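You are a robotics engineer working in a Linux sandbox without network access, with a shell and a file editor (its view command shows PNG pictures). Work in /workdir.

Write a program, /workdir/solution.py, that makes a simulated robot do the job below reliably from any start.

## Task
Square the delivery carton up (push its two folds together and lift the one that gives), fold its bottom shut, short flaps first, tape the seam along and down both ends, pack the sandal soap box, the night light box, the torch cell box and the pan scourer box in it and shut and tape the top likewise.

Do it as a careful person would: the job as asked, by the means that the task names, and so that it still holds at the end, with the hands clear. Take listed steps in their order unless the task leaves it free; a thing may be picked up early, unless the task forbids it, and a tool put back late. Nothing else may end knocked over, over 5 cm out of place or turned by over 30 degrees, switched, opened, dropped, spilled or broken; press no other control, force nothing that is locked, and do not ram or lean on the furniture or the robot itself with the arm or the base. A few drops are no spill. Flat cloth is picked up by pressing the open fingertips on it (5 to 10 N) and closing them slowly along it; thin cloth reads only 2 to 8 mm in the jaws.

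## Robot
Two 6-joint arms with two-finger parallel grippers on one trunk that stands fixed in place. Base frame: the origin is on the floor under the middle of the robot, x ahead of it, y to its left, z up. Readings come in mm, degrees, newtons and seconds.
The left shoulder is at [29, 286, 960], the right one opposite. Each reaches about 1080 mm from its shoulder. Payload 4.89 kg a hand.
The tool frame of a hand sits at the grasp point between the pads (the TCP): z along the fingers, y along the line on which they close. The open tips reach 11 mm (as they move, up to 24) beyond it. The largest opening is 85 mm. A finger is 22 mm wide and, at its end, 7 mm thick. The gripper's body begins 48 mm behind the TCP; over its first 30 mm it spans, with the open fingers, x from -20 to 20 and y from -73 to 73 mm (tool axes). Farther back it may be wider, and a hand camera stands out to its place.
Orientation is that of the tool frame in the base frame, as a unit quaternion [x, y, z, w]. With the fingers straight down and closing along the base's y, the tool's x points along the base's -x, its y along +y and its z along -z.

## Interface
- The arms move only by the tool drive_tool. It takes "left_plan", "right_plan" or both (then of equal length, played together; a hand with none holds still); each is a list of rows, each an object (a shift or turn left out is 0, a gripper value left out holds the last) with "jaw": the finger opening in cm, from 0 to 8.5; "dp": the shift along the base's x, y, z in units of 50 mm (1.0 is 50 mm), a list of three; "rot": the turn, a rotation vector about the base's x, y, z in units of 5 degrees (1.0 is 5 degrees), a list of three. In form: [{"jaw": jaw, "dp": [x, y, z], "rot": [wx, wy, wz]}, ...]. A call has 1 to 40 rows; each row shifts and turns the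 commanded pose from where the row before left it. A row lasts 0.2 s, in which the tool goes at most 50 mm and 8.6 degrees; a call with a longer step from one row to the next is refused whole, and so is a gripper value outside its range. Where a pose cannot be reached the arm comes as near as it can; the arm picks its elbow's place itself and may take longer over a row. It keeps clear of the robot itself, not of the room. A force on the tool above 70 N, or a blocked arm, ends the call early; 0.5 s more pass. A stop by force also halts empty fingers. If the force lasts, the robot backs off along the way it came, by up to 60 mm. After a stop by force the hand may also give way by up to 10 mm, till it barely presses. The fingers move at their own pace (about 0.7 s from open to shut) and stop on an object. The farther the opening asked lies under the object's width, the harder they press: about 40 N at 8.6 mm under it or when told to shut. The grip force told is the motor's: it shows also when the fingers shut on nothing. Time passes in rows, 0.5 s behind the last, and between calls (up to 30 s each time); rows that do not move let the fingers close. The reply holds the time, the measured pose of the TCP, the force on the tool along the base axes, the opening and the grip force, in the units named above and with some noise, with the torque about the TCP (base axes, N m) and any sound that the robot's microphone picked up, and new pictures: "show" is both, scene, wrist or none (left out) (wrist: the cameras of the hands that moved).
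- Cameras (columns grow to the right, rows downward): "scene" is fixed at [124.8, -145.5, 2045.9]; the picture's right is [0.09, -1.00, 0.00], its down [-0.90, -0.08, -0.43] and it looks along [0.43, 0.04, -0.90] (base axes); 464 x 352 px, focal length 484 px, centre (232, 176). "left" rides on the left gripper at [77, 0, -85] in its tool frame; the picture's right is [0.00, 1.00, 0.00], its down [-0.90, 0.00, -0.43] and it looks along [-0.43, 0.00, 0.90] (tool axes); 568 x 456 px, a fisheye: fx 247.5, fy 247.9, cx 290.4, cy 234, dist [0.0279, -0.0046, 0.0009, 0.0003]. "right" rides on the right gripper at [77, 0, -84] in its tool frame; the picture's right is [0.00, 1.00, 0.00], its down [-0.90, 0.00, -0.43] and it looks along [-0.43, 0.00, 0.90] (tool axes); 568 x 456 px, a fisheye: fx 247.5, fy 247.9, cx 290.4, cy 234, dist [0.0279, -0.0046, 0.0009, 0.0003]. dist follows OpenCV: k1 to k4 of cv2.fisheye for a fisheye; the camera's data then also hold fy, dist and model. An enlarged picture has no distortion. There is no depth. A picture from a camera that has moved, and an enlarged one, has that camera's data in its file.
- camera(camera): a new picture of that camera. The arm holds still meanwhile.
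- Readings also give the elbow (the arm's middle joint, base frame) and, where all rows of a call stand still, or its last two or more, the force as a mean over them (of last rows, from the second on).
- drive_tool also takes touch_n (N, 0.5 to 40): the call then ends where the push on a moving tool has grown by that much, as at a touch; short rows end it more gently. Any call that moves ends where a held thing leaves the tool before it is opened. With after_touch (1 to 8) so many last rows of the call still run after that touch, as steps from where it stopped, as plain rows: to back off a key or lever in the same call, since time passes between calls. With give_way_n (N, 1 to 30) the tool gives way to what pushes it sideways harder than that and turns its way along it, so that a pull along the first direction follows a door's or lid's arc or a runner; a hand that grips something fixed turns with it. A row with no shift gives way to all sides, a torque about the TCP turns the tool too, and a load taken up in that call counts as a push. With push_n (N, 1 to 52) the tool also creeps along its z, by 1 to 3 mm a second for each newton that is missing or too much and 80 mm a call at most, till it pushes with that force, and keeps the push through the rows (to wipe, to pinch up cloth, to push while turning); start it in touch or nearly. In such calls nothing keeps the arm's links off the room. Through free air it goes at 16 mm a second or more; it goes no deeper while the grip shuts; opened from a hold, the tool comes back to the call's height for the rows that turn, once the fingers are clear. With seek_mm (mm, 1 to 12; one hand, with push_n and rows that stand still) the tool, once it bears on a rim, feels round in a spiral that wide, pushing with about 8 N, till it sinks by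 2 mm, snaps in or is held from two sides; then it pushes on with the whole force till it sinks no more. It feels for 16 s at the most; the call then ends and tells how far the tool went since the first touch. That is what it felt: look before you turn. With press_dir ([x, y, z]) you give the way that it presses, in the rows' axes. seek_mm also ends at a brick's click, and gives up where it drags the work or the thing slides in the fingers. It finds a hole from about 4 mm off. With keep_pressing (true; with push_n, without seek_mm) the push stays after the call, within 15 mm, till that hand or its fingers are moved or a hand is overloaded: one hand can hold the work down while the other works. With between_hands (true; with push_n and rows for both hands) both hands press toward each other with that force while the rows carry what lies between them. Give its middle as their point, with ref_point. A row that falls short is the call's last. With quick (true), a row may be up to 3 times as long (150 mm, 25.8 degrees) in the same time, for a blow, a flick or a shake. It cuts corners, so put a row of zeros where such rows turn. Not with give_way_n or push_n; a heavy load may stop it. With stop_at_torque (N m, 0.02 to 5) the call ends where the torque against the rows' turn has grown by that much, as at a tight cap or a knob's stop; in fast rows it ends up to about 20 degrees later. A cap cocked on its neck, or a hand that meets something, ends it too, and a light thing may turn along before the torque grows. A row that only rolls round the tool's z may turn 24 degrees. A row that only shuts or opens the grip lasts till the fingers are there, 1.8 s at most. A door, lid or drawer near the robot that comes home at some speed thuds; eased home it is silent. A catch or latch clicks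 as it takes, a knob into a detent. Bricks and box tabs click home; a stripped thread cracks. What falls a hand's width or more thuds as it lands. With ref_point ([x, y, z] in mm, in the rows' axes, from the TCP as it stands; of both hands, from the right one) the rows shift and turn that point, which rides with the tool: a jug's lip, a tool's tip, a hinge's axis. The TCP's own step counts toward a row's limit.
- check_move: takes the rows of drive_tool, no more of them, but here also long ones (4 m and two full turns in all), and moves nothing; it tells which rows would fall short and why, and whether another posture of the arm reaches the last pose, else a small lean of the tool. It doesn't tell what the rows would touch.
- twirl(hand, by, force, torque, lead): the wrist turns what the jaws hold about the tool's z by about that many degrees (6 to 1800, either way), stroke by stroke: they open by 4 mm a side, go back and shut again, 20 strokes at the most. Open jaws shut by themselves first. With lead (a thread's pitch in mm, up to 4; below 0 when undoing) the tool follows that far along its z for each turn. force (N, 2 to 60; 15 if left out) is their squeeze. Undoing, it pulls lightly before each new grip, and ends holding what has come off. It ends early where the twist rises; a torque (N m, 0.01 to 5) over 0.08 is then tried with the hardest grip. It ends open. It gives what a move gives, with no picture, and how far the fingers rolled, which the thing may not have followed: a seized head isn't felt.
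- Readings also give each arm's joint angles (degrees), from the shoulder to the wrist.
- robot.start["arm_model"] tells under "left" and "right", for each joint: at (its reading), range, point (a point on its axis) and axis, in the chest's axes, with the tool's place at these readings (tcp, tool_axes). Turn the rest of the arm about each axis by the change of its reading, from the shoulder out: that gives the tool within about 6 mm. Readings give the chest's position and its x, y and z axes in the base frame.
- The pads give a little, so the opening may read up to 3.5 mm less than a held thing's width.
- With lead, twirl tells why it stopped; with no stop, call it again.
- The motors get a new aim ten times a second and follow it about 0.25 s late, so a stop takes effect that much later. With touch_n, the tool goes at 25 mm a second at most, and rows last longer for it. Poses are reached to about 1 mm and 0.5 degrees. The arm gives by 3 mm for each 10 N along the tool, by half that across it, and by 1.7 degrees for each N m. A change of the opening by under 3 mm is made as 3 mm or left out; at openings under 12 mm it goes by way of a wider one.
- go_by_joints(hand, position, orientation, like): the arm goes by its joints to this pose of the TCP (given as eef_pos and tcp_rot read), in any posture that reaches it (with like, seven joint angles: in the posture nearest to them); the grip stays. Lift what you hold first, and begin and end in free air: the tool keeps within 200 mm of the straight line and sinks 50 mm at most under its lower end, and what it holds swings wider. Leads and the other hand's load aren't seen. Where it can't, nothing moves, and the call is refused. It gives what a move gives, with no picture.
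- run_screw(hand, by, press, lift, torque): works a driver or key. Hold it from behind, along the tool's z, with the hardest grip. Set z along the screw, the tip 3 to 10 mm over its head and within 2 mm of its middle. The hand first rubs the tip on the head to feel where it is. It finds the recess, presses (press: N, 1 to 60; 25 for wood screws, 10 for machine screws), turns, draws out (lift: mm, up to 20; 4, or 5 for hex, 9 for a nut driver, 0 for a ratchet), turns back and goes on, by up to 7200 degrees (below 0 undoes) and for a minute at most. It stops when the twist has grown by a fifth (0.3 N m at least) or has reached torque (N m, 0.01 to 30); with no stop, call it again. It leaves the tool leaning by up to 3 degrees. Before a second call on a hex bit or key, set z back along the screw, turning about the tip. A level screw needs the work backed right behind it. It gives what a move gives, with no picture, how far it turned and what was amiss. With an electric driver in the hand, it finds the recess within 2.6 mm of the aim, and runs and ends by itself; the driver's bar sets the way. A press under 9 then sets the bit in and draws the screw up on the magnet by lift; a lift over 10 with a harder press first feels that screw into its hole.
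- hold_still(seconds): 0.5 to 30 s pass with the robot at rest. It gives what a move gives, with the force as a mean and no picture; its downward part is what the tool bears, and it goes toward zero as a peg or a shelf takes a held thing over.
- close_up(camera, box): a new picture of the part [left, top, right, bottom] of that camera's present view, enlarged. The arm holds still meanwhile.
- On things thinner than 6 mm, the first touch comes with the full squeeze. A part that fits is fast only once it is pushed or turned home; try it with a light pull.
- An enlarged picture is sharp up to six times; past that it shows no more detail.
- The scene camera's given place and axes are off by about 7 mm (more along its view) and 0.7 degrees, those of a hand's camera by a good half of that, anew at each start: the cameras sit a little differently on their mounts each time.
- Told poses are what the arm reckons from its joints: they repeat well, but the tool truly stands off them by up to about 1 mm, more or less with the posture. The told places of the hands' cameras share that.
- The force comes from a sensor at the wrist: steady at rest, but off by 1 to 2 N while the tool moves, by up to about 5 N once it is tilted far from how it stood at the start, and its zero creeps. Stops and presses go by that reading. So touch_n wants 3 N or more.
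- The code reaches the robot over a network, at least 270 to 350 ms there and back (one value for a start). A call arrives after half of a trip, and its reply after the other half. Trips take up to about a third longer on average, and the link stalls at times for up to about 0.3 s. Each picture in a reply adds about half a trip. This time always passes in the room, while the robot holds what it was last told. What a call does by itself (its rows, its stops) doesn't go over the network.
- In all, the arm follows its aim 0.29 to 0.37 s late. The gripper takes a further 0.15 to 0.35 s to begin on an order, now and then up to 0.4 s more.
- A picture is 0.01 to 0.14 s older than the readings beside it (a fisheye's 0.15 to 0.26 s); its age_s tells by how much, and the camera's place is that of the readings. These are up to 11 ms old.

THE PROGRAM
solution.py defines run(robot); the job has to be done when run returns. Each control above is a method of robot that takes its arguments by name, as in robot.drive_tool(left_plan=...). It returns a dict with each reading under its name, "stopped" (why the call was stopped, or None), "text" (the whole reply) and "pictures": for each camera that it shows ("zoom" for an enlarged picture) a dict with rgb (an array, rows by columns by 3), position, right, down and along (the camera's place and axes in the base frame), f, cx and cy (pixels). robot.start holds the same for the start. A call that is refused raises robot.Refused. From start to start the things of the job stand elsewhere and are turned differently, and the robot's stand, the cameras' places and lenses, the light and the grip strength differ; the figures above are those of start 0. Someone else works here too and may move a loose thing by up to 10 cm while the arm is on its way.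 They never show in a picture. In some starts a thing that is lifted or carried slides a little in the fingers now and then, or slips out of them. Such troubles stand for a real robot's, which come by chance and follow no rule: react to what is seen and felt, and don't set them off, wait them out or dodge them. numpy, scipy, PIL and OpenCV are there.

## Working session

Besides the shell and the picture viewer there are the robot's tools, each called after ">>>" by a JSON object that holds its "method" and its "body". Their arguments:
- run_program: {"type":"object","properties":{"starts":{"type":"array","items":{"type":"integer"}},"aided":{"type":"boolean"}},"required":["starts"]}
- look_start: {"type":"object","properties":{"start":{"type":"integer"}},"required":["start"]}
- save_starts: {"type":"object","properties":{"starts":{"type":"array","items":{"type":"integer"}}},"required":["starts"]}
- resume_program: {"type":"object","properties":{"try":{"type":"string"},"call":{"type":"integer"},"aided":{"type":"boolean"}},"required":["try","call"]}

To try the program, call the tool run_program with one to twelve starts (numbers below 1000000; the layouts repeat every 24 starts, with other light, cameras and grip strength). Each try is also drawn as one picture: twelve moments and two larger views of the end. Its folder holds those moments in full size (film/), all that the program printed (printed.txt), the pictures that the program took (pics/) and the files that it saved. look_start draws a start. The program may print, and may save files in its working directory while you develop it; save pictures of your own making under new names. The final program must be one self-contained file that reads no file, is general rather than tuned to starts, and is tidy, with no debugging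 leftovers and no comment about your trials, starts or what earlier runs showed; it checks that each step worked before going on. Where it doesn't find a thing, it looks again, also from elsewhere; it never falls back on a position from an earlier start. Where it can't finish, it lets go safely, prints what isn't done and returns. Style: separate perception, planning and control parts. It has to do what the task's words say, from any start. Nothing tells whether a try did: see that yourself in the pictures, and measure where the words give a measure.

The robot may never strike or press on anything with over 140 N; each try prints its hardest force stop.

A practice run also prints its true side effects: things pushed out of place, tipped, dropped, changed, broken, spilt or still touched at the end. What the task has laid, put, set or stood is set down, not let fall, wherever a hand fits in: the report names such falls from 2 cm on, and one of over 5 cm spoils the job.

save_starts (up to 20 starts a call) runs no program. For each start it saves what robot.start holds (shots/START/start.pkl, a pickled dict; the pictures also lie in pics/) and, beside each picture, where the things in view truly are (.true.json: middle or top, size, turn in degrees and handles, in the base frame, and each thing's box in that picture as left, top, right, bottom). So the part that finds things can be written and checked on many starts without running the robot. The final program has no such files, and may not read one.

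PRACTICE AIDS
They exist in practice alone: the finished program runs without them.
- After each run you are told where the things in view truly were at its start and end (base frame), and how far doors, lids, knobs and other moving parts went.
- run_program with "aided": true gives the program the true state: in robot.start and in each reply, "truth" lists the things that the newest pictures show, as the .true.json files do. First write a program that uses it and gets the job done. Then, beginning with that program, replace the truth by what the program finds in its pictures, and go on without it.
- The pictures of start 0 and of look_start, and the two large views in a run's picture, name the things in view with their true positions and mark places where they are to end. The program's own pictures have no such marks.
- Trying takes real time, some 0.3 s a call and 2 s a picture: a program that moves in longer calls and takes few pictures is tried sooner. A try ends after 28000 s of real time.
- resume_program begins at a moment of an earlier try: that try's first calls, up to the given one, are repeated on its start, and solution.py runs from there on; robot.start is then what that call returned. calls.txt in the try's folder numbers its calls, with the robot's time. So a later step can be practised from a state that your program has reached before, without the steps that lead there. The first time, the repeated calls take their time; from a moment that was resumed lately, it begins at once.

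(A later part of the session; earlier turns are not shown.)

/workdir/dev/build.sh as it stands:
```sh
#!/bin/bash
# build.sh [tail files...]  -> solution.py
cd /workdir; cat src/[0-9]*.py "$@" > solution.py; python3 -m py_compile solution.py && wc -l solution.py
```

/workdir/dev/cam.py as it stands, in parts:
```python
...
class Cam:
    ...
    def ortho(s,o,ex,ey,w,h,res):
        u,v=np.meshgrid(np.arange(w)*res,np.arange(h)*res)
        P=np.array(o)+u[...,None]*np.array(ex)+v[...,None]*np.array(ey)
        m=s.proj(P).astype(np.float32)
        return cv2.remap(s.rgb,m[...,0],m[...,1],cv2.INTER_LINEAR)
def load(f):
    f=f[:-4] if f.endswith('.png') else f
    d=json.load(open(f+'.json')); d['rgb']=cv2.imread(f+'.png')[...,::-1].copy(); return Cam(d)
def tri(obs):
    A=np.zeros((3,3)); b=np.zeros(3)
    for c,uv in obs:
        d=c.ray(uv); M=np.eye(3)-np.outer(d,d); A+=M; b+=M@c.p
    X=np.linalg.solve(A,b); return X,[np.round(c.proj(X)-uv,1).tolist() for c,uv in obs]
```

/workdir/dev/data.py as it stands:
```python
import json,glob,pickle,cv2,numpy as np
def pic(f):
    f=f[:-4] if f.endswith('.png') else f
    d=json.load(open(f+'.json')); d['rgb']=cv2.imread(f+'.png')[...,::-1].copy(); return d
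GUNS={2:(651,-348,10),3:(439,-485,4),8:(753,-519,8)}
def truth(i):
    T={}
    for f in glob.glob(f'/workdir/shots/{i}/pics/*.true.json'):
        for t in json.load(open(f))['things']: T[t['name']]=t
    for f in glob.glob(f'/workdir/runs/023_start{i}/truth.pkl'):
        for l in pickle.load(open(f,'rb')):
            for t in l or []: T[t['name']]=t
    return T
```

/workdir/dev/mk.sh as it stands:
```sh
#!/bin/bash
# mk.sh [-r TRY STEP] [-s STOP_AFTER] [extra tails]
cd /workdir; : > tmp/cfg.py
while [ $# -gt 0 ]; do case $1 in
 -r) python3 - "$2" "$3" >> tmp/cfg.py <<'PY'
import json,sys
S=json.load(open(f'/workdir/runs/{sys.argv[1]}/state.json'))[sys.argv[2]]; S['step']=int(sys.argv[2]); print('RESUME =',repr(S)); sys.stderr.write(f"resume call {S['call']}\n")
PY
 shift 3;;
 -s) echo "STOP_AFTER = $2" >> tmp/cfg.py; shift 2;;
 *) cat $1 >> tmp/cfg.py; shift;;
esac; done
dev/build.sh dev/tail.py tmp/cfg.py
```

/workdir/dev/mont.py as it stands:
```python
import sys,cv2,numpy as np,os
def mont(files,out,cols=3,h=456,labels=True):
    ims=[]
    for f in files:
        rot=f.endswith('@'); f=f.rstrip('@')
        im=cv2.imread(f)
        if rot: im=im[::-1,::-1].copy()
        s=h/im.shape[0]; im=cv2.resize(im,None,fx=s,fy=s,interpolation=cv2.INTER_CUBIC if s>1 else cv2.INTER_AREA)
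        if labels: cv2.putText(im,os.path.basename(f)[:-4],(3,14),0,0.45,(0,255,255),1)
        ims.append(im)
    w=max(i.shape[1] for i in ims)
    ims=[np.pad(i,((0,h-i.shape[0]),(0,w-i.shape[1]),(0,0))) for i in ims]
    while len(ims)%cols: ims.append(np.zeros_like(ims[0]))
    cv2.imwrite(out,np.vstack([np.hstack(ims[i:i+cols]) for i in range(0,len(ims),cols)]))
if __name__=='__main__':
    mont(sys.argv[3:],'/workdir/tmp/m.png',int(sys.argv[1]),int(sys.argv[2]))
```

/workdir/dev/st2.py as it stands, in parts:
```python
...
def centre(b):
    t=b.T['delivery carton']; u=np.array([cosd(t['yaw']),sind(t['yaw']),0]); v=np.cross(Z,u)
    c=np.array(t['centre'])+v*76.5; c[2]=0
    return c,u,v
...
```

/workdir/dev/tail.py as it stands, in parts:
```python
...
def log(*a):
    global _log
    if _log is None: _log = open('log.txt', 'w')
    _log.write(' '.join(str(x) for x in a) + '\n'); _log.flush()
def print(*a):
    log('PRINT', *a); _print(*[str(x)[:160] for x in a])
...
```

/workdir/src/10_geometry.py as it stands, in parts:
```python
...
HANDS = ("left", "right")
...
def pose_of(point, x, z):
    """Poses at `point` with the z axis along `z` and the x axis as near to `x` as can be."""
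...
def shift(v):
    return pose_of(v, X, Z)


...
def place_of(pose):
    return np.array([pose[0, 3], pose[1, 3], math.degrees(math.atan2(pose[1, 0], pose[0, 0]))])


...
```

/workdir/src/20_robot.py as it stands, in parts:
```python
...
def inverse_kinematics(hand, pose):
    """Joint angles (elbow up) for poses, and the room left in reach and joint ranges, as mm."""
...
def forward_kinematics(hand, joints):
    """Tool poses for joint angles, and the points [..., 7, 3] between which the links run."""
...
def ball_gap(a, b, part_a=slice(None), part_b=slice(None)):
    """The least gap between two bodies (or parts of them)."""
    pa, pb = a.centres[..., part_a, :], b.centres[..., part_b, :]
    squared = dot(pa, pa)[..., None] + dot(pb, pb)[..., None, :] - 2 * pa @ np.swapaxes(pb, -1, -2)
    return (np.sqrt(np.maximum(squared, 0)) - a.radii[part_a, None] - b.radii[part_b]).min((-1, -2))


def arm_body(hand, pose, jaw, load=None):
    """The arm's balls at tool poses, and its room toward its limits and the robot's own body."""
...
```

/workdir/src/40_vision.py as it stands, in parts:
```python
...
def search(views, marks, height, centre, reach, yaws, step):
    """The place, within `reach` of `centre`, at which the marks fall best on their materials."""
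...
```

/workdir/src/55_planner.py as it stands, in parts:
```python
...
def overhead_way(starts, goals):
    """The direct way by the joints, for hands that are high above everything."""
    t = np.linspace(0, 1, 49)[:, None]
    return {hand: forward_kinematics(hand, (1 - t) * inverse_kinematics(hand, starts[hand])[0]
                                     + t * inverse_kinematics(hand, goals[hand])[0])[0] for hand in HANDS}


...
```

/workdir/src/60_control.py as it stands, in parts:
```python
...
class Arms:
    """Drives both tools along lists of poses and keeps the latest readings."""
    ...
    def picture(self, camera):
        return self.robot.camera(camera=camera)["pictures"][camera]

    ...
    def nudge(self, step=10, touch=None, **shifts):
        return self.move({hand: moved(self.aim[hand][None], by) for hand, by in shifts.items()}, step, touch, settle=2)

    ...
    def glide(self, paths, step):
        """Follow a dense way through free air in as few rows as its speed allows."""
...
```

```bash
cd /workdir && for n in 133 208 209; do awk "/--- $n /{f=1;next} /^---/{f=0} f" runs/031_start1/texts.txt | grep -E 'right_(eef|tcp|joint|elbow|ft|mom)|leant|hardest|stopped' ; done; cat > tmp/a.py <<'E'
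exec(open('/workdir/dev/lib.py').read())
txt=open('/workdir/runs/031_start1/texts.txt').read().split('--- ')
for t in txt:
    if t[:3] in('133','208','209'):
        p=eval(re.search(r'right_eef_pos: (.*)',t)[1]); q=eval(re.search(r'right_tcp_rot: (.*)',t)[1])
        P=shift(p); P[:3,:3]=Rotation.from_quat(q).as_matrix()
        j,_=inverse_kinematics('right',P); print(j); print(forward_kinematics('right',j)[1])
E
python3 tmp/a.py; ls runs/031_start1/pics | head -70 | tr '\n' ' '
```

```text
right_eef_pos: [620.0, -312.0, 1131.2]
right_tcp_rot: [0.865, 0.396, -0.135, -0.279]
right_ft_force: [-4.4, -0.4, -1.8]
right_moment: [0.1, -0.32, -0.24]
right_joint angles: [-10.1, 25.4, 0.0, 59.2, 52.3, 73.1, 115.8]
right_elbow: [241.0, -444.9, 1344.0]
the right wrist leant on something, up to 74 N
hardest press of base, trunk or arm so far: 73 N
stopped in row 3 (right hand): the arm was blocked (hand on something outside); the commanded pose is now the measured one
right_eef_pos: [762.2, -306.3, 1181.9]
right_tcp_rot: [-0.401, 0.834, 0.273, 0.265]
right_ft_force: [-2.8, -0.1, -3.2]
right_moment: [-0.12, -0.26, -0.34]
right_joint angles: [-16.1, 19.8, 0.0, 71.6, 93.9, 45.4, -66.5]
right_elbow: [199.7, -453.0, 1360.1]
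the right wrist leant on something, up to 20 N
hardest press of base, trunk or arm so far: 73 N
stopped in row 26 (right hand): the arm was blocked; the commanded pose is now the measured one
right_eef_pos: [748.0, -302.6, 1180.7]
right_tcp_rot: [-0.398, 0.835, 0.279, 0.259]
right_ft_force: [-2.9, -0.4, -3.1]
right_moment: [-0.11, -0.26, -0.35]
right_joint angles: [-16.2, 18.2, 0.0, 73.7, 93.1, 45.3, -66.6]
right_elbow: [189.1, -450.1, 1363.9]
the right wrist leant on something, up to 76 N
hardest press of base, trunk or arm so far: 73 N
stopped in row 2 (right hand): the arm was blocked (hand on something outside); the commanded pose is now the measured one
[-10.1  25.3  59.4  52.3  73.1 115.8]
[[  84.1 -284.1  960. ]
 [ 263.1 -315.9 1344.2]
 [ 240.2 -444.9 1344.2]
 [ 624.5 -513.1 1380.3]
 [ 646.7 -388.1 1380.3]
 [ 631.8 -385.4 1390. ]
 [ 729.9 -402.8 1326.8]]
[-16.1  19.8  71.6  93.8  45.3 -66.5]
[[  98.3 -287.4  960. ]
 [ 236.9 -327.5 1359.8]
 [ 200.6 -453.3 1359.8]
 [ 577.  -562.  1349.8]
 [ 612.3 -440.  1349.8]
 [ 595.  -435.  1349.1]
 [ 708.3 -467.8 1353.9]]
[-16.2  18.2  73.7  93.1  45.3 -66.6]
[[  98.4 -287.5  960. ]
 [ 225.9 -324.4 1363.7]
 [ 189.4 -450.2 1363.7]
 [ 565.7 -559.3 1350.5]
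 [ 601.1 -437.3 1350.5]
 [ 583.8 -432.3 1350.1]
 [ 697.1 -465.2 1352.6]]
063_right.json 063_right.png 065_left.json 065_left.png 066_right.json 066_right.png 076_left.json 076_left.png 077_right.json 077_right.png 080_left.json 080_left.png 081_right.json 081_right.png 090_left.json 090_left.png 091_right.json 091_right.png 095_right.json 095_right.png 100_right.json 100_right.png 106_left.json 106_left.png 107_right.json 107_right.png 108_right.json 108_right.png 157_right.json 157_right.png 163_left.json 163_left.png 164_right.json 164_right.png 169_right.json 169_right.png 173_right.json 173_right.png 179_left.json 179_left.png 180_right.json 180_right.png 181_right.json 181_right.png 228_right.json 228_right.png 235_left.json 235_left.png 236_right.json 236_right.png 240_right.json 240_right.png 245_right.json 245_right.png 
```

```bash
cd /workdir && python3 dev/mont.py 3 456 runs/031_start1/pics/163_left.png runs/031_start1/pics/164_right.png runs/030_start1/pics/014_scene.png runs/030_start1/pics/041_left.png runs/030_start1/pics/042_right.png runs/030_start7/pics/041_left.png
```

```text
[ WARN:0@0.053] global loadsave.cpp:275 findDecoder imread_('runs/030_start7/pics/041_left.png'): can't open/read file: check file path/integrity
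Traceback (most recent call last):
  File "/workdir/dev/mont.py", line 16, in <module>
    mont(sys.argv[3:],'/workdir/tmp/m.png',int(sys.argv[1]),int(sys.argv[2]))
    ~~~~^^^^^^^^^^^^^^^^^^^^^^^^^^^^^^^^^^^^^^^^^^^^^^^^^^^^^^^^^^^^^^^^^^^^^
  File "/workdir/dev/mont.py", line 8, in mont
    s=h/im.shape[0]; im=cv2.resize(im,None,fx=s,fy=s,interpolation=cv2.INTER_CUBIC if s>1 else cv2.INTER_AREA)
        ^^^^^^^^
AttributeError: 'NoneType' object has no attribute 'shape'
```

View /workdir/tmp/m.png

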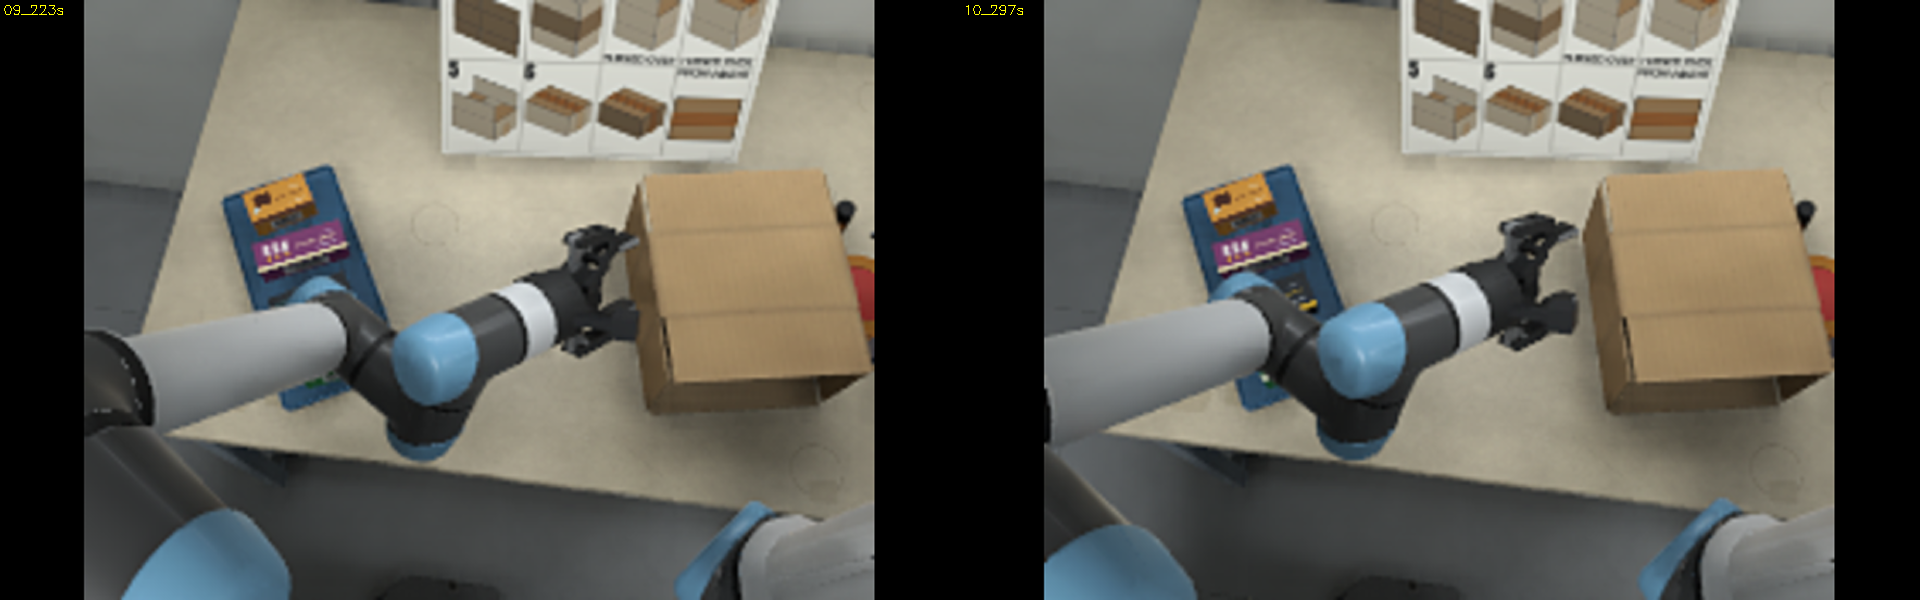

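```bash
cd /workdir
cat > dev/probe_room.py <<'E'


def _run(robot):
    arms=Arms(robot)
    arms.nudge(40, **{hand: Z * (1150 - aim[2, 3]) for hand, aim in arms.aim.items()})
    for L,R in (((480,200,1170),(480,-420,1170)),((500,0,1300),(500,-300,1300))):
        g=dict(left=pose_of(L,Z,[1,-.1,-.15]),right=pose_of(R,Z,[1,0,-.15]))
        log([inverse_kinematics(h,g[h]) for h in HANDS])
        arms.glide(overhead_way(arms.aim,g),48)
        arms.picture('left'); arms.picture('right')
E
cat > tmp/a.py <<'E'
exec(open('/workdir/dev/lib.py').read())
for L,R in (((480,200,1170),(480,-420,1170)),((500,0,1300),(500,-300,1300))):
    g=dict(left=pose_of(L,Z,[1,-.1,-.15]),right=pose_of(R,Z,[1,0,-.15]))
    B=[arm_body(h,g[h],85) for h in HANDS]
    print([(b.joints,b.room) for b in B],ball_gap(*B))
E
python3 tmp/a.py; dev/mk.sh dev/probe_room.py
```

```text
[(array([  17.1,   -8.8,  142.9,  215.5,  101.3, -178.3]), np.float64(-21.180211285731843)), (array([-47.9, -33.4, 155.2, 199.2,  42.8, 170.7]), np.float64(9.257297609147258))] 338.78301644374943
[(array([  45.5,    5.5,  106.3,  190.8,  129.2, -173. ]), np.float64(0.0002291827341878161)), (array([ -4.1, -28.6, 132.8, 185.7,  86. , 179.4]), np.float64(-25.570425974624868))] 156.51683808936994
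2041 solution.py
```

```bash
cd /workdir && cat > dev/probe_room.py <<'E'


def _run(robot):
    arms=Arms(robot)
    arms.nudge(40, **{hand: Z * (1150 - aim[2, 3]) for hand, aim in arms.aim.items()})
    for L,R in (((560,260,1170),(560,-420,1170)),):
        g=dict(left=pose_of(L,-Z,[1,-.2,-.5]),right=pose_of(R,-Z,[1,0,-.5]))
        arms.glide(overhead_way(arms.aim,g),48)
        arms.picture('left'); arms.picture('right')
E
cat > tmp/a.py <<'E'
exec(open('/workdir/dev/lib.py').read())
for L,R in (((560,260,1170),(560,-420,1170)),):
    g=dict(left=pose_of(L,-Z,[1,-.2,-.5]),right=pose_of(R,-Z,[1,0,-.5]))
    B=[arm_body(h,g[h],85) for h in HANDS]
    print([(b.joints,b.room) for b in B],ball_gap(*B))
for i in range(24):
    (P,half),pl=pickle.load(open(f'/workdir/tmp/layout{i}.pkl','rb')); print(i,place_of(P),half,'leaflet',pl[3],'carton',pl[0])
E
python3 tmp/a.py; dev/mk.sh dev/probe_room.py
```

```text
[(array([ -3.4, -15.4, 133.1, 180.9,  76.9,  -6.6]), np.float64(99.58135931215656)), (array([-28.2, -21.4, 136.2, 175.2,  65. , -13.5]), np.float64(87.09505327191289))] 381.8710046676538
0 [ 864.4 -161.2   32.6] [353.2 597.8] leaflet [992.4 -65.2 -58. ] carton [ 710.  -220.8  -40.1]
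1 [ 642.6 -286.7   79.7] [593.9 347.8] leaflet [ 862.6 -274.7  -94. ] carton [ 513.9 -160.2  -90.1]
2 [651.4  21.5  13.7] [349.  605.1] leaflet [819.4  89.5 -68. ] carton [484.4  41.8 -80.1]
3 [ 550. -168.   90.] [592. 344.] leaflet [ 734. -136. -104.] carton [ 401.   -95.5 -107. ]
4 [ 896.4 -229.6   13.9] [349.4 601.5] leaflet [1080.4 -121.6  -76. ] carton [ 719.1 -149.8  -57.1]
5 [ 806.7 -261.9   80.4] [597.4 349.5] leaflet [1026.7 -289.9  -98. ] carton [ 697.7 -109.5  -82.1]
6 [ 710.9 -229.4    3.7] [348.9 601.1] leaflet [ 906.9 -181.4  -86. ] carton [ 543.4 -167.6  -79.1]
7 [ 617.6 -240.6   86.3] [594.2 356.8] leaflet [ 817.6 -208.6  -98. ] carton [ 470.2 -167.3  -69.3]
8 [ 785.1 -145.2   12.7] [349.3 599.6] leaflet [945.1 -57.2 -82. ] carton [ 612.6 -119.6  -72.4]
9 [ 948.7 -144.5   38.1] [361.5 613.4] leaflet [1104.7  -36.5  -58. ] carton [ 764.9 -180.3  -53.1]
10 [ 548.8 -246.9   88.7] [594.7 356.9] leaflet [ 724.8 -214.9  -84. ] carton [ 384.8 -191.8 -104.3]
11 [ 941.4 -233.2   12.1] [347.  590.5] leaflet [1149.4 -105.2  -76. ] carton [ 778.  -181.8  -77.6]
12 [ 934.2 -229.8    6.3] [335.3 603.8] leaflet [1134.2 -189.8  -68. ] carton [ 794. -150.  -90.]
13 [ 684.7 -635.2   85.2] [294.3 497.3] leaflet [ 745. -292.  -91.] carton [ 366. -288.    3.]
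14 [ 773.3 -280.4   87. ] [603.  350.9] leaflet [ 963.3 -210.4  -92. ] carton [ 624. -208.  -65.]
15 [ 578.6 -221.3   83.4] [598.6 349.1] leaflet [ 767. -260. -100.] carton [ 431. -146.  -93.]
16 [1003.2 -159.3   31. ] [351.9 607.1] leaflet [1143.2    0.7  -62. ] carton [ 813.9 -156.1  -58.8]
17 [ 561.  -307.5   89.4] [594.1 351.5] leaflet [ 786. -281.  -91.] carton [ 410. -218.  -97.]
18 [ 891.4 -222.5   11.2] [349.9 603.9] leaflet [1091.4 -112.5  -80. ] carton [ 718. -164.  -54.]
19 [ 936.3 -102.1   44.2] [344.3 601.8] leaflet [1106.3   47.9  -44. ] carton [ 785. -168.  -64.]
20 [ 734.6 -340.2   81.4] [606.2 482.2] leaflet [ 767. -309.  -98.] carton [ 462. -214. -102.]
21 [ 779.2 -350.2   58.2] [610.6 363.3] leaflet [ 936. -373. -114.] carton [ 677.2 -186.3 -127.3]
22 [ 983.6 -192.    14.6] [361.5 601.7] leaflet [1153.6 -212.   -74. ] carton [ 802. -177.  -75.]
23 [ 715.2 -303.3   76. ] [609.2 352.2] leaflet [ 891. -335. -108.] carton [ 596. -126. -112.]
2040 solution.py
```

>>> {"method": "run_program", "body": {"starts": [1,10], "aided": true}}

```text
start 1: the program ran to its end; ended at 7 s after 4 calls; force stops 0; side effects: none; picture: runs/032_start1/film.png
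truly, at the start (base frame, mm): delivery carton middle [514.0, -161.0, 742.0], turned -90.0 degrees; sandal soap box middle [696.0, 161.0, 760.0], turned 111.0 degrees; delivery carton inside top [469.0, -161.0, 818.0], turned -90.0 degrees; night light box middle [624.0, 129.0, 762.0], turned 106.0 degrees; torch cell box middle [547.0, 112.0, 758.0], turned 110.0 degrees; pan scourer box middle [476.0, 80.0, 763.0], turned 105.0 degrees; picking tray middle [586.0, 121.0, 747.0], turned 108.0 degrees; delivery carton back top flap middle [602.0, -311.0, 751.0], turned to 0.0 degrees (shut 90.0, open 0.0); carton leaflet middle [856.0, -277.0, 873.0], turned -94.0 degrees; delivery carton back wall middle [514.0, -311.0, 751.0], turned to 178.0 degrees (shut 90.0, open 0.0); delivery carton front top flap middle [603.0, -161.0, 742.0], turned to 0.0 degrees (shut 90.0, open 0.0); delivery carton left top flap middle [599.0, -126.0, 748.0], turned to 0.0 degrees (shut 90.0, open 0.0); delivery carton back bottom flap middle [425.0, -311.0, 751.0], turned to 0.0 degrees (shut 90.0, open 0.0); delivery carton left wall middle [514.0, -126.0, 748.0], turned to 2.0 degrees (shut 90.0, open 0.0); red tape gun middle [490.0, -603.0, 769.0], turned 25.0 degrees; delivery carton front bottom flap middle [425.0, -161.0, 742.0], turned to 0.0 degrees (shut 90.0, open 0.0)
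truly, at the end (base frame, mm): sandal soap box middle [696.0, 161.0, 760.0], turned 111.0 degrees; delivery carton inside top [469.0, -161.0, 818.0], turned -90.0 degrees; night light box middle [624.0, 129.0, 762.0], turned 106.0 degrees; torch cell box middle [547.0, 112.0, 758.0], turned 110.0 degrees; pan scourer box middle [476.0, 80.0, 763.0], turned 105.0 degrees; delivery carton right top flap middle [598.0, -346.0, 744.0], turned to -0.0 degrees (shut 90.0, open 0.0); delivery carton back top flap middle [602.0, -311.0, 751.0], turned to 0.0 degrees (shut 90.0, open 0.0); delivery carton back wall middle [514.0, -311.0, 751.0], turned to 178.0 degrees (shut 90.0, open 0.0); red tape gun middle [490.0, -603.0, 769.0], turned 25.0 degrees
truly, parts that move: delivery carton back top flap turns from 90 (shut) to 0 (open) degrees: 0 at the start, 0 to 0 on the way, 0 at the end; delivery carton back wall turns from 90 (shut) to 0 (open) degrees: 178 at the start, 178 to 178 on the way, 178 at the end; delivery carton front top flap turns from 90 (shut) to 0 (open) degrees: 0 at the start, 0 to 0 on the way, 0 at the end; delivery carton left top flap turns from 90 (shut) to 0 (open) degrees: 0 at the start, 0 to 0 on the way, 0 at the end; delivery carton back bottom flap turns from 90 (shut) to 0 (open) degrees: 0 at the start, 0 to 0 on the way, 0 at the end; delivery carton left wall turns from 90 (shut) to 0 (open) degrees: 2 at the start, 2 to 2 on the way, 2 at the end; delivery carton front bottom flap turns from 90 (shut) to 0 (open) degrees: 0 at the start, 0 to 0 on the way, 0 at the end; delivery carton right top flap turns from 90 (shut) to 0 (open) degrees: -0 at the start, -0 to -0 on the way, -0 at the end

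start 10: the program ran to its end; ended at 2 s after 1 calls; force stops 0; side effects: none; picture: runs/032_start10/film.png
truly, at the start (base frame, mm): delivery carton middle [386.0, -193.0, 742.0], turned -104.0 degrees; sandal soap box middle [502.0, 272.0, 760.0], turned 160.0 degrees; delivery carton inside top [343.0, -182.0, 818.0], turned -104.0 degrees; night light box middle [478.0, 198.0, 762.0], turned 155.0 degrees; torch cell box middle [441.0, 129.0, 758.0], turned 159.0 degrees; pan scourer box middle [417.0, 54.0, 763.0], turned 154.0 degrees; carton leaflet middle [730.0, -215.0, 873.0], turned -85.0 degrees; delivery carton back top flap middle [434.0, -360.0, 751.0], turned to 0.0 degrees (shut 90.0, open 0.0); delivery carton front top flap middle [472.0, -215.0, 742.0], turned to 0.0 degrees (shut 90.0, open 0.0); delivery carton left top flap middle [477.0, -180.0, 748.0], turned to 0.0 degrees (shut 90.0, open 0.0); picking tray middle [460.0, 163.0, 747.0], turned 157.0 degrees; red tape gun middle [432.0, -570.0, 769.0], turned -6.0 degrees; delivery carton back wall middle [348.0, -338.0, 751.0], turned to 178.0 degrees (shut 90.0, open 0.0); delivery carton left wall middle [395.0, -159.0, 748.0], turned to 2.0 degrees (shut 90.0, open 0.0); delivery carton back bottom flap middle [262.0, -316.0, 751.0], turned to 0.0 degrees (shut 90.0, open 0.0)
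truly, at the end (base frame, mm): delivery carton middle [386.0, -193.0, 742.0], turned -104.0 degrees; sandal soap box middle [502.0, 272.0, 760.0], turned 160.0 degrees; delivery carton inside top [343.0, -182.0, 818.0], turned -104.0 degrees; night light box middle [478.0, 198.0, 762.0], turned 155.0 degrees; torch cell box middle [441.0, 129.0, 758.0], turned 159.0 degrees; pan scourer box middle [417.0, 54.0, 763.0], turned 154.0 degrees; carton leaflet middle [730.0, -215.0, 873.0], turned -85.0 degrees; delivery carton back top flap middle [434.0, -360.0, 751.0], turned to 0.0 degrees (shut 90.0, open 0.0); picking tray middle [460.0, 163.0, 747.0], turned 157.0 degrees; delivery carton front top flap middle [472.0, -215.0, 742.0], turned to 0.0 degrees (shut 90.0, open 0.0); delivery carton left top flap middle [477.0, -180.0, 748.0], turned to 0.0 degrees (shut 90.0, open 0.0); red tape gun middle [432.0, -570.0, 769.0], turned -6.0 degrees; delivery carton back wall middle [348.0, -338.0, 751.0], turned to 178.0 degrees (shut 90.0, open 0.0)
truly, parts that move: delivery carton back top flap turns from 90 (shut) to 0 (open) degrees: 0 at the start, 0 to 0 on the way, 0 at the end; delivery carton front top flap turns from 90 (shut) to 0 (open) degrees: 0 at the start, 0 to 0 on the way, 0 at the end; delivery carton left top flap turns from 90 (shut) to 0 (open) degrees: 0 at the start, 0 to 0 on the way, 0 at the end; delivery carton back wall turns from 90 (shut) to 0 (open) degrees: 178 at the start, 178 to 178 on the way, 178 at the end; delivery carton left wall turns from 90 (shut) to 0 (open) degrees: 2 at the start, 2 to 2 on the way, 2 at the end; delivery carton back bottom flap turns from 90 (shut) to 0 (open) degrees: 0 at the start, 0 to 0 on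 the way, 0 at the end
CRASH ^^^^^^^^^^^^^^^^^^^^^^^^^^^^^^^^^^^^^^^^^^^^^^^^^^^^^^^^^^^^^^^^^^^^^^^^^^^^^^^^^^^^^^^^^^^^^
  File "solution.py", line 1349, in move
    raise Failed(stop)
<run_path>.Failed: stopped in row 6 (right hand): the arm was blocked (hand on something outside); the commanded pose is now the measured one
```

```bash
cd /workdir && grep -E 'right_(eef|tcp|joint|elbow|ft|mom)|leant|hardest|stopped' runs/032_start10/texts.txt | cut -c1-200; python3 dev/mont.py 2 800 $(ls runs/032_start1/pics/*_left.png | tail -1)@ $(ls runs/032_start1/pics/*_right.png | tail -1)@ || cat dev/mont.py
```

```text
--- 1 ['stopped', 'text', 'time_s', 'the right wrist leant on something, up to 101 N', 'chest position', 'chest axes', 'hardest press of base, trunk or arm so far', 'stops so far', 'stopped in row 6 (
right_eef_pos: [628.3, -354.8, 1089.7]
right_tcp_rot: [-0.002, 1.0, 0.003, -0.008]
right_ft_force: [-0.4, -0.6, 0.2]
right_moment: [0.06, -0.06, 0.02]
right_joint angles: [-7.0, 9.6, 0.0, 87.2, 95.8, 89.9, -7.2]
right_elbow: [131.0, -422.1, 1379.2]
the right wrist leant on something, up to 101 N
hardest press of base, trunk or arm so far: 100 N
stopped in row 6 (right hand): the arm was blocked (hand on something outside); the commanded pose is now the measured one
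```

View /workdir/tmp/m.png

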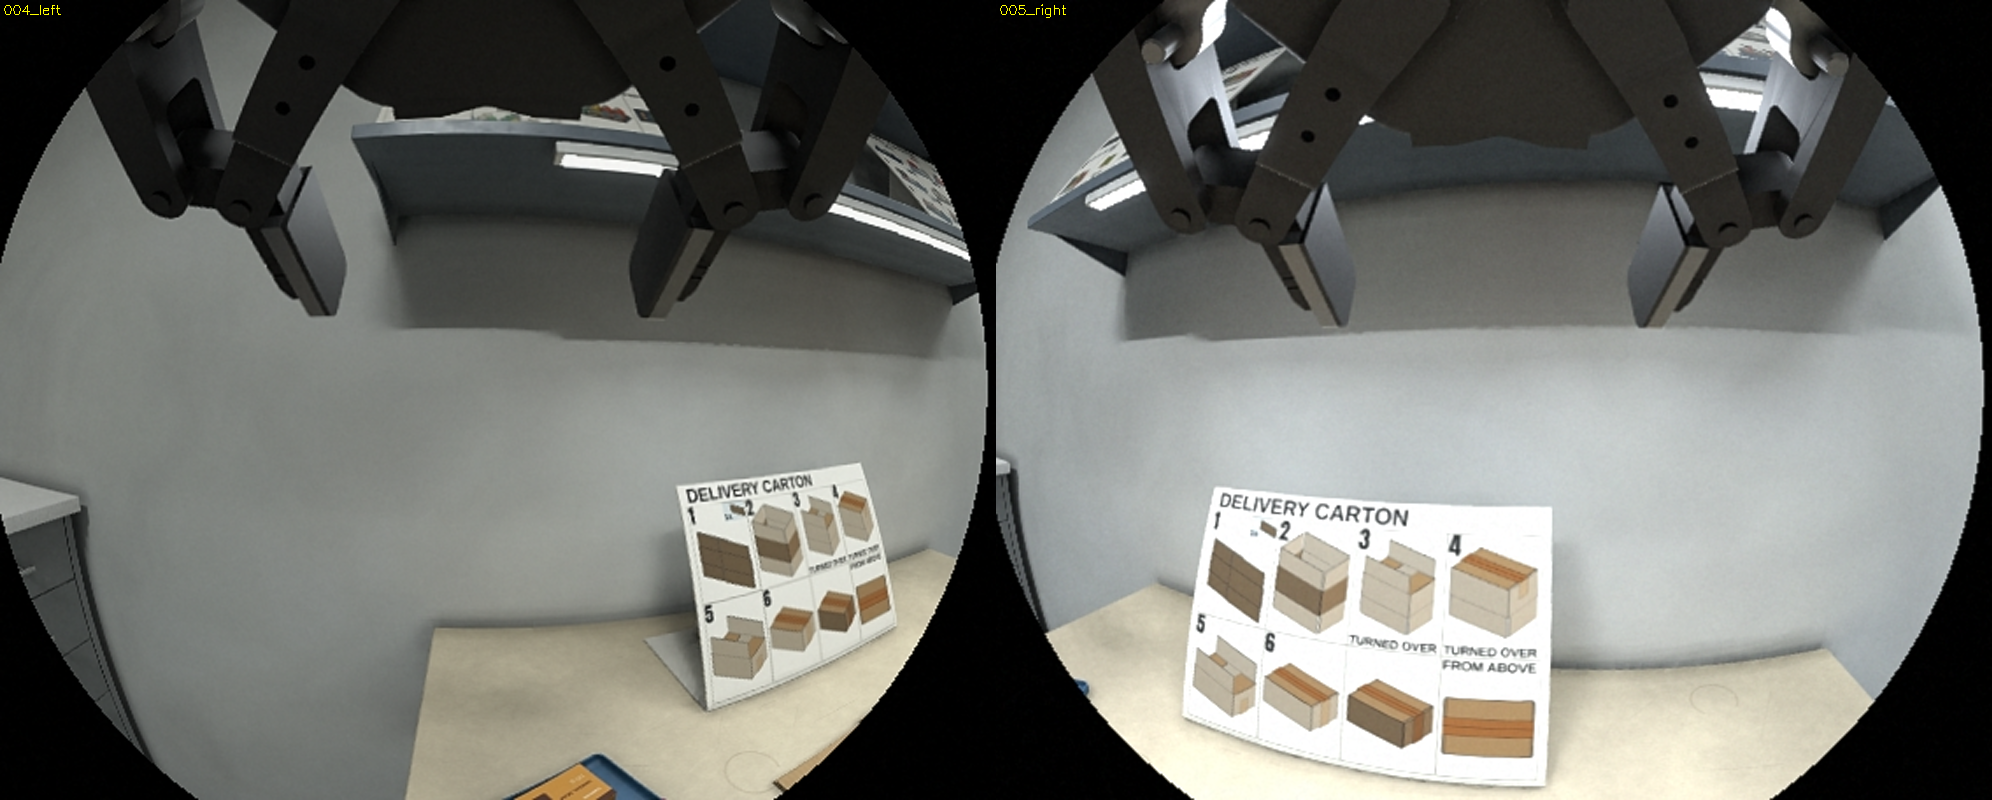

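```bash
cd /workdir && cat dev/cam.py | head -50; cat > tmp/a.py <<'E'
import sys; sys.path.insert(0,'dev')
from cam import *
np.set_printoptions(precision=0,suppress=True)
L=load('runs/032_start1/pics/004_left.png'); R=load('runs/032_start1/pics/005_right.png')
L=L[0] if isinstance(L,tuple) else L; R=R[0] if isinstance(R,tuple) else R
f=lambda u,v:(567.5-u/1.754,455.5-v/1.754)
for n,a,b in (('shelf FL bottom',(353,140),(34,228)),('bracket tip',(396,246),(130,276)),('lamp end',(557,162),(92,203)),('table BL',(435,628),(162,584)),('R bracket',(951,305),(888,238)),('table BR',(935,550),(830,650)),('leaf TL',(676,486),(217,487))):
    print(n,tri([L,R],[f(*a),f(*b)]))
E
python3 tmp/a.py
```

```text
import json,cv2,numpy as np
class Cam:
    def __init__(s,d):
        s.p=np.array(d['position'],float); s.R=np.array([d['right'],d['down'],d['along']],float)
        s.f=d['f']; s.fy=d.get('fy',d['f']); s.cx=d['cx']; s.cy=d['cy']; s.k=d.get('dist') if d.get('model')=='fisheye' else None
        s.rgb=d.get('rgb')
    def proj(s,P):
        c=(np.asarray(P,float)-s.p)@s.R.T
        if s.k is None:
            z=np.maximum(c[...,2],1e-6); return np.stack([s.cx+s.f*c[...,0]/z,s.cy+s.fy*c[...,1]/z],-1)
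        r=np.hypot(c[...,0],c[...,1])+1e-9; t=np.arctan2(r,c[...,2]); k=s.k
        td=t*(1+k[0]*t**2+k[1]*t**4+k[2]*t**6+k[3]*t**8)
        return np.stack([s.cx+s.f*td*c[...,0]/r,s.cy+s.fy*td*c[...,1]/r],-1)
    def ray(s,uv):
        uv=np.asarray(uv,float); x=(uv[...,0]-s.cx)/s.f; y=(uv[...,1]-s.cy)/s.fy
        if s.k is None: c=np.stack([x,y,np.ones_like(x)],-1)
        else:
            td=np.hypot(x,y)+1e-9; t=td.copy(); k=s.k
            for _ in range(8): t=td/(1+k[0]*t**2+k[1]*t**4+k[2]*t**6+k[3]*t**8)
            c=np.stack([np.sin(t)*x/td,np.sin(t)*y/td,np.cos(t)],-1)
        c=c/np.linalg.norm(c,axis=-1,keepdims=True)
        return c@s.R
    def onz(s,uv,z):
        d=s.ray(uv); return s.p+d*((z-s.p[2])/d[...,2])[...,None]
    def ortho(s,o,ex,ey,w,h,res):
        u,v=np.meshgrid(np.arange(w)*res,np.arange(h)*res)
        P=np.array(o)+u[...,None]*np.array(ex)+v[...,None]*np.array(ey)
        m=s.proj(P).astype(np.float32)
        return cv2.remap(s.rgb,m[...,0],m[...,1],cv2.INTER_LINEAR)
def load(f):
    f=f[:-4] if f.endswith('.png') else f
    d=json.load(open(f+'.json')); d['rgb']=cv2.imread(f+'.png')[...,::-1].copy(); return Cam(d)
def tri(obs):
    A=np.zeros((3,3)); b=np.zeros(3)
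    for c,uv in obs:
        d=c.ray(uv); M=np.eye(3)-np.outer(d,d); A+=M; b+=M@c.p
    X=np.linalg.solve(A,b); return X,[np.round(c.proj(X)-uv,1).tolist() for c,uv in obs]Traceback (most recent call last):
  File "/workdir/tmp/a.py", line 8, in <module>
    print(n,tri([L,R],[f(*a),f(*b)]))
            ~~~^^^^^^^^^^^^^^^^^^^^^
TypeError: tri() takes 1 positional argument but 2 were given
```

```bash
cd /workdir && sed -i 's/tri(\[L,R\],\[f(\*a),f(\*b)\])/tri([(L,f(*a)),(R,f(*b))])/' tmp/a.py && python3 tmp/a.py; cat > tmp/b.py <<'E'
import pickle
for i in range(24):
    s=pickle.load(open(f'/workdir/shots/{i}/start.pkl','rb')); print(i,s['left_eef_pos'],s['right_eef_pos'],s['pictures']['scene']['position'])
E
python3 tmp/b.py; ls shots
```

```text
shelf FL bottom (array([ 889.,  344., 1401.]), [[-0.1, -0.4], [0.1, 0.3]])
bracket tip (array([1113.,  293., 1349.]), [[-0.1, 0.3], [0.0, -0.2]])
lamp end (array([ 857.,  123., 1381.]), [[-0.4, 2.7], [-0.4, -2.0]])
table BL (array([1103.,  237.,  731.]), [[-0.0, 0.3], [0.1, -0.2]])
R bracket (array([ 879., -992., 1344.]), [[-0.0, 0.4], [0.0, -0.7]])
table BR (array([ 863., -915.,  747.]), [[0.8, 1.9], [-0.6, -3.4]])
leaf TL (array([ 928.,  -72., 1002.]), [[0.0, 0.5], [0.0, -0.5]])
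0 [640.5, 148.4, 1016.8] [490.8, -346.2, 982.0] [ 124.8 -145.5 2045.9]
1 [528.8, 184.9, 989.3] [658.7, -340.5, 1019.2] [ 177.9  -64.4 1702.6]
2 [498.9, 389.4, 1075.7] [558.8, -40.9, 983.8] [ 201.9  210.4 1740. ]
3 [622.3, 373.9, 1010.7] [545.3, -129.5, 1078.3] [ 156.8 -198.6 1738.1]
4 [661.3, 208.9, 973.9] [517.1, -216.8, 1032.0] [ 217.2  190.8 1528.3]
5 [656.1, 188.5, 975.2] [495.4, -262.5, 1079.7] [ 502.1  -21.5 1782.9]
6 [545.2, 128.9, 1024.3] [665.6, -398.0, 1067.0] [ 395.1 -294.5 1740.1]
7 [607.5, 203.3, 1012.7] [622.8, -347.6, 1028.5] [ 246.5   31.1 1715.3]
8 [606.3, 270.3, 1020.6] [512.6, -227.5, 1021.2] [ 375.   -31.9 1714.5]
9 [545.5, 128.1, 1010.7] [625.6, -363.8, 1077.7] [ 459.7 -232.3 1755.6]
10 [547.3, 118.6, 1062.0] [634.2, -356.2, 978.6] [ 115.7  -37.3 1761. ]
11 [648.6, 159.1, 1058.4] [677.3, -276.9, 978.0] [ 701.8 -281.2 1729.8]
12 [609.8, 207.8, 1027.3] [694.2, -381.7, 1067.0] [ 830.  -819.3 1408.1]
13 [641.5, 82.3, 1000.8] [448.7, -469.9, 1081.6] [ 225.1 -103.  1768.6]
14 [545.8, 128.1, 1064.8] [568.2, -276.9, 1056.3] [ 404.5   -6.5 1763.4]
15 [722.1, 298.4, 996.1] [592.6, -237.0, 1024.3] [ 206.1  134.2 1771.2]
16 [546.2, 128.6, 1050.0] [663.1, -325.1, 1061.2] [ 647.9 -117.1 1754. ]
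17 [550.4, 107.9, 1011.3] [641.6, -475.4, 1071.9] [   3.8   16.7 2081.5]
18 [583.4, 197.8, 1033.6] [578.6, -361.5, 986.0] [ 561.1  -75.7 1725.5]
19 [549.0, 112.8, 1008.5] [686.8, -395.3, 1070.1] [ 739.7 -450.6 1741.2]
20 [551.9, 98.1, 1076.0] [517.9, -294.8, 1078.5] [  62.3  111.7 2061.1]
21 [597.6, 130.8, 1056.0] [596.1, -294.0, 1049.5] [ 541.7   37.6 1751.9]
22 [617.4, 165.0, 1010.5] [638.5, -340.9, 1040.9] [ 653.4 -345.5 1774. ]
23 [580.6, 195.1, 981.7] [546.7, -246.8, 1076.9] [ 449.2   87.5 1739.1]
0
1
10
11
12
13
14
15
16
17
18
19
2
20
21
22
23
3
4
5
6
7
8
9
```

```bash
cd /workdir
cat > tmp/a.py <<'E'
import sys; sys.path.insert(0,'dev')
from cam import *
import glob
ims=[]
for f in ('runs/030_start1/pics/004_right.png','runs/031_start1/pics/095_right.png'):
    c=load(f); a=np.radians(25.3); ex=np.array([np.cos(a),np.sin(a),0]); ey=np.array([-np.sin(a),np.cos(a),0])
    for z in (743,792):
        o=np.array([412,-658,z])+ex*60+ey*90
        im=c.ortho(o,ex,-ey,800,600,0.25)[...,::-1].copy()
        for x in range(60,260,20): cv2.line(im,((x-60)*4,0),((x-60)*4,600),(0,255,0),1); cv2.putText(im,str(x),((x-60)*4,12),0,.4,(0,0,0))
        for y in range(80,-61,-20): cv2.line(im,(0,(90-y)*4),(800,(90-y)*4),(0,255,0),1); cv2.putText(im,str(y),(0,(90-y)*4),0,.4,(0,0,0))
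        ims.append(im)
cv2.imwrite('tmp/m.png',np.vstack([np.hstack(ims[:2]),np.hstack(ims[2:])]))
E
python3 tmp/a.py
```

```text
(no output)
```

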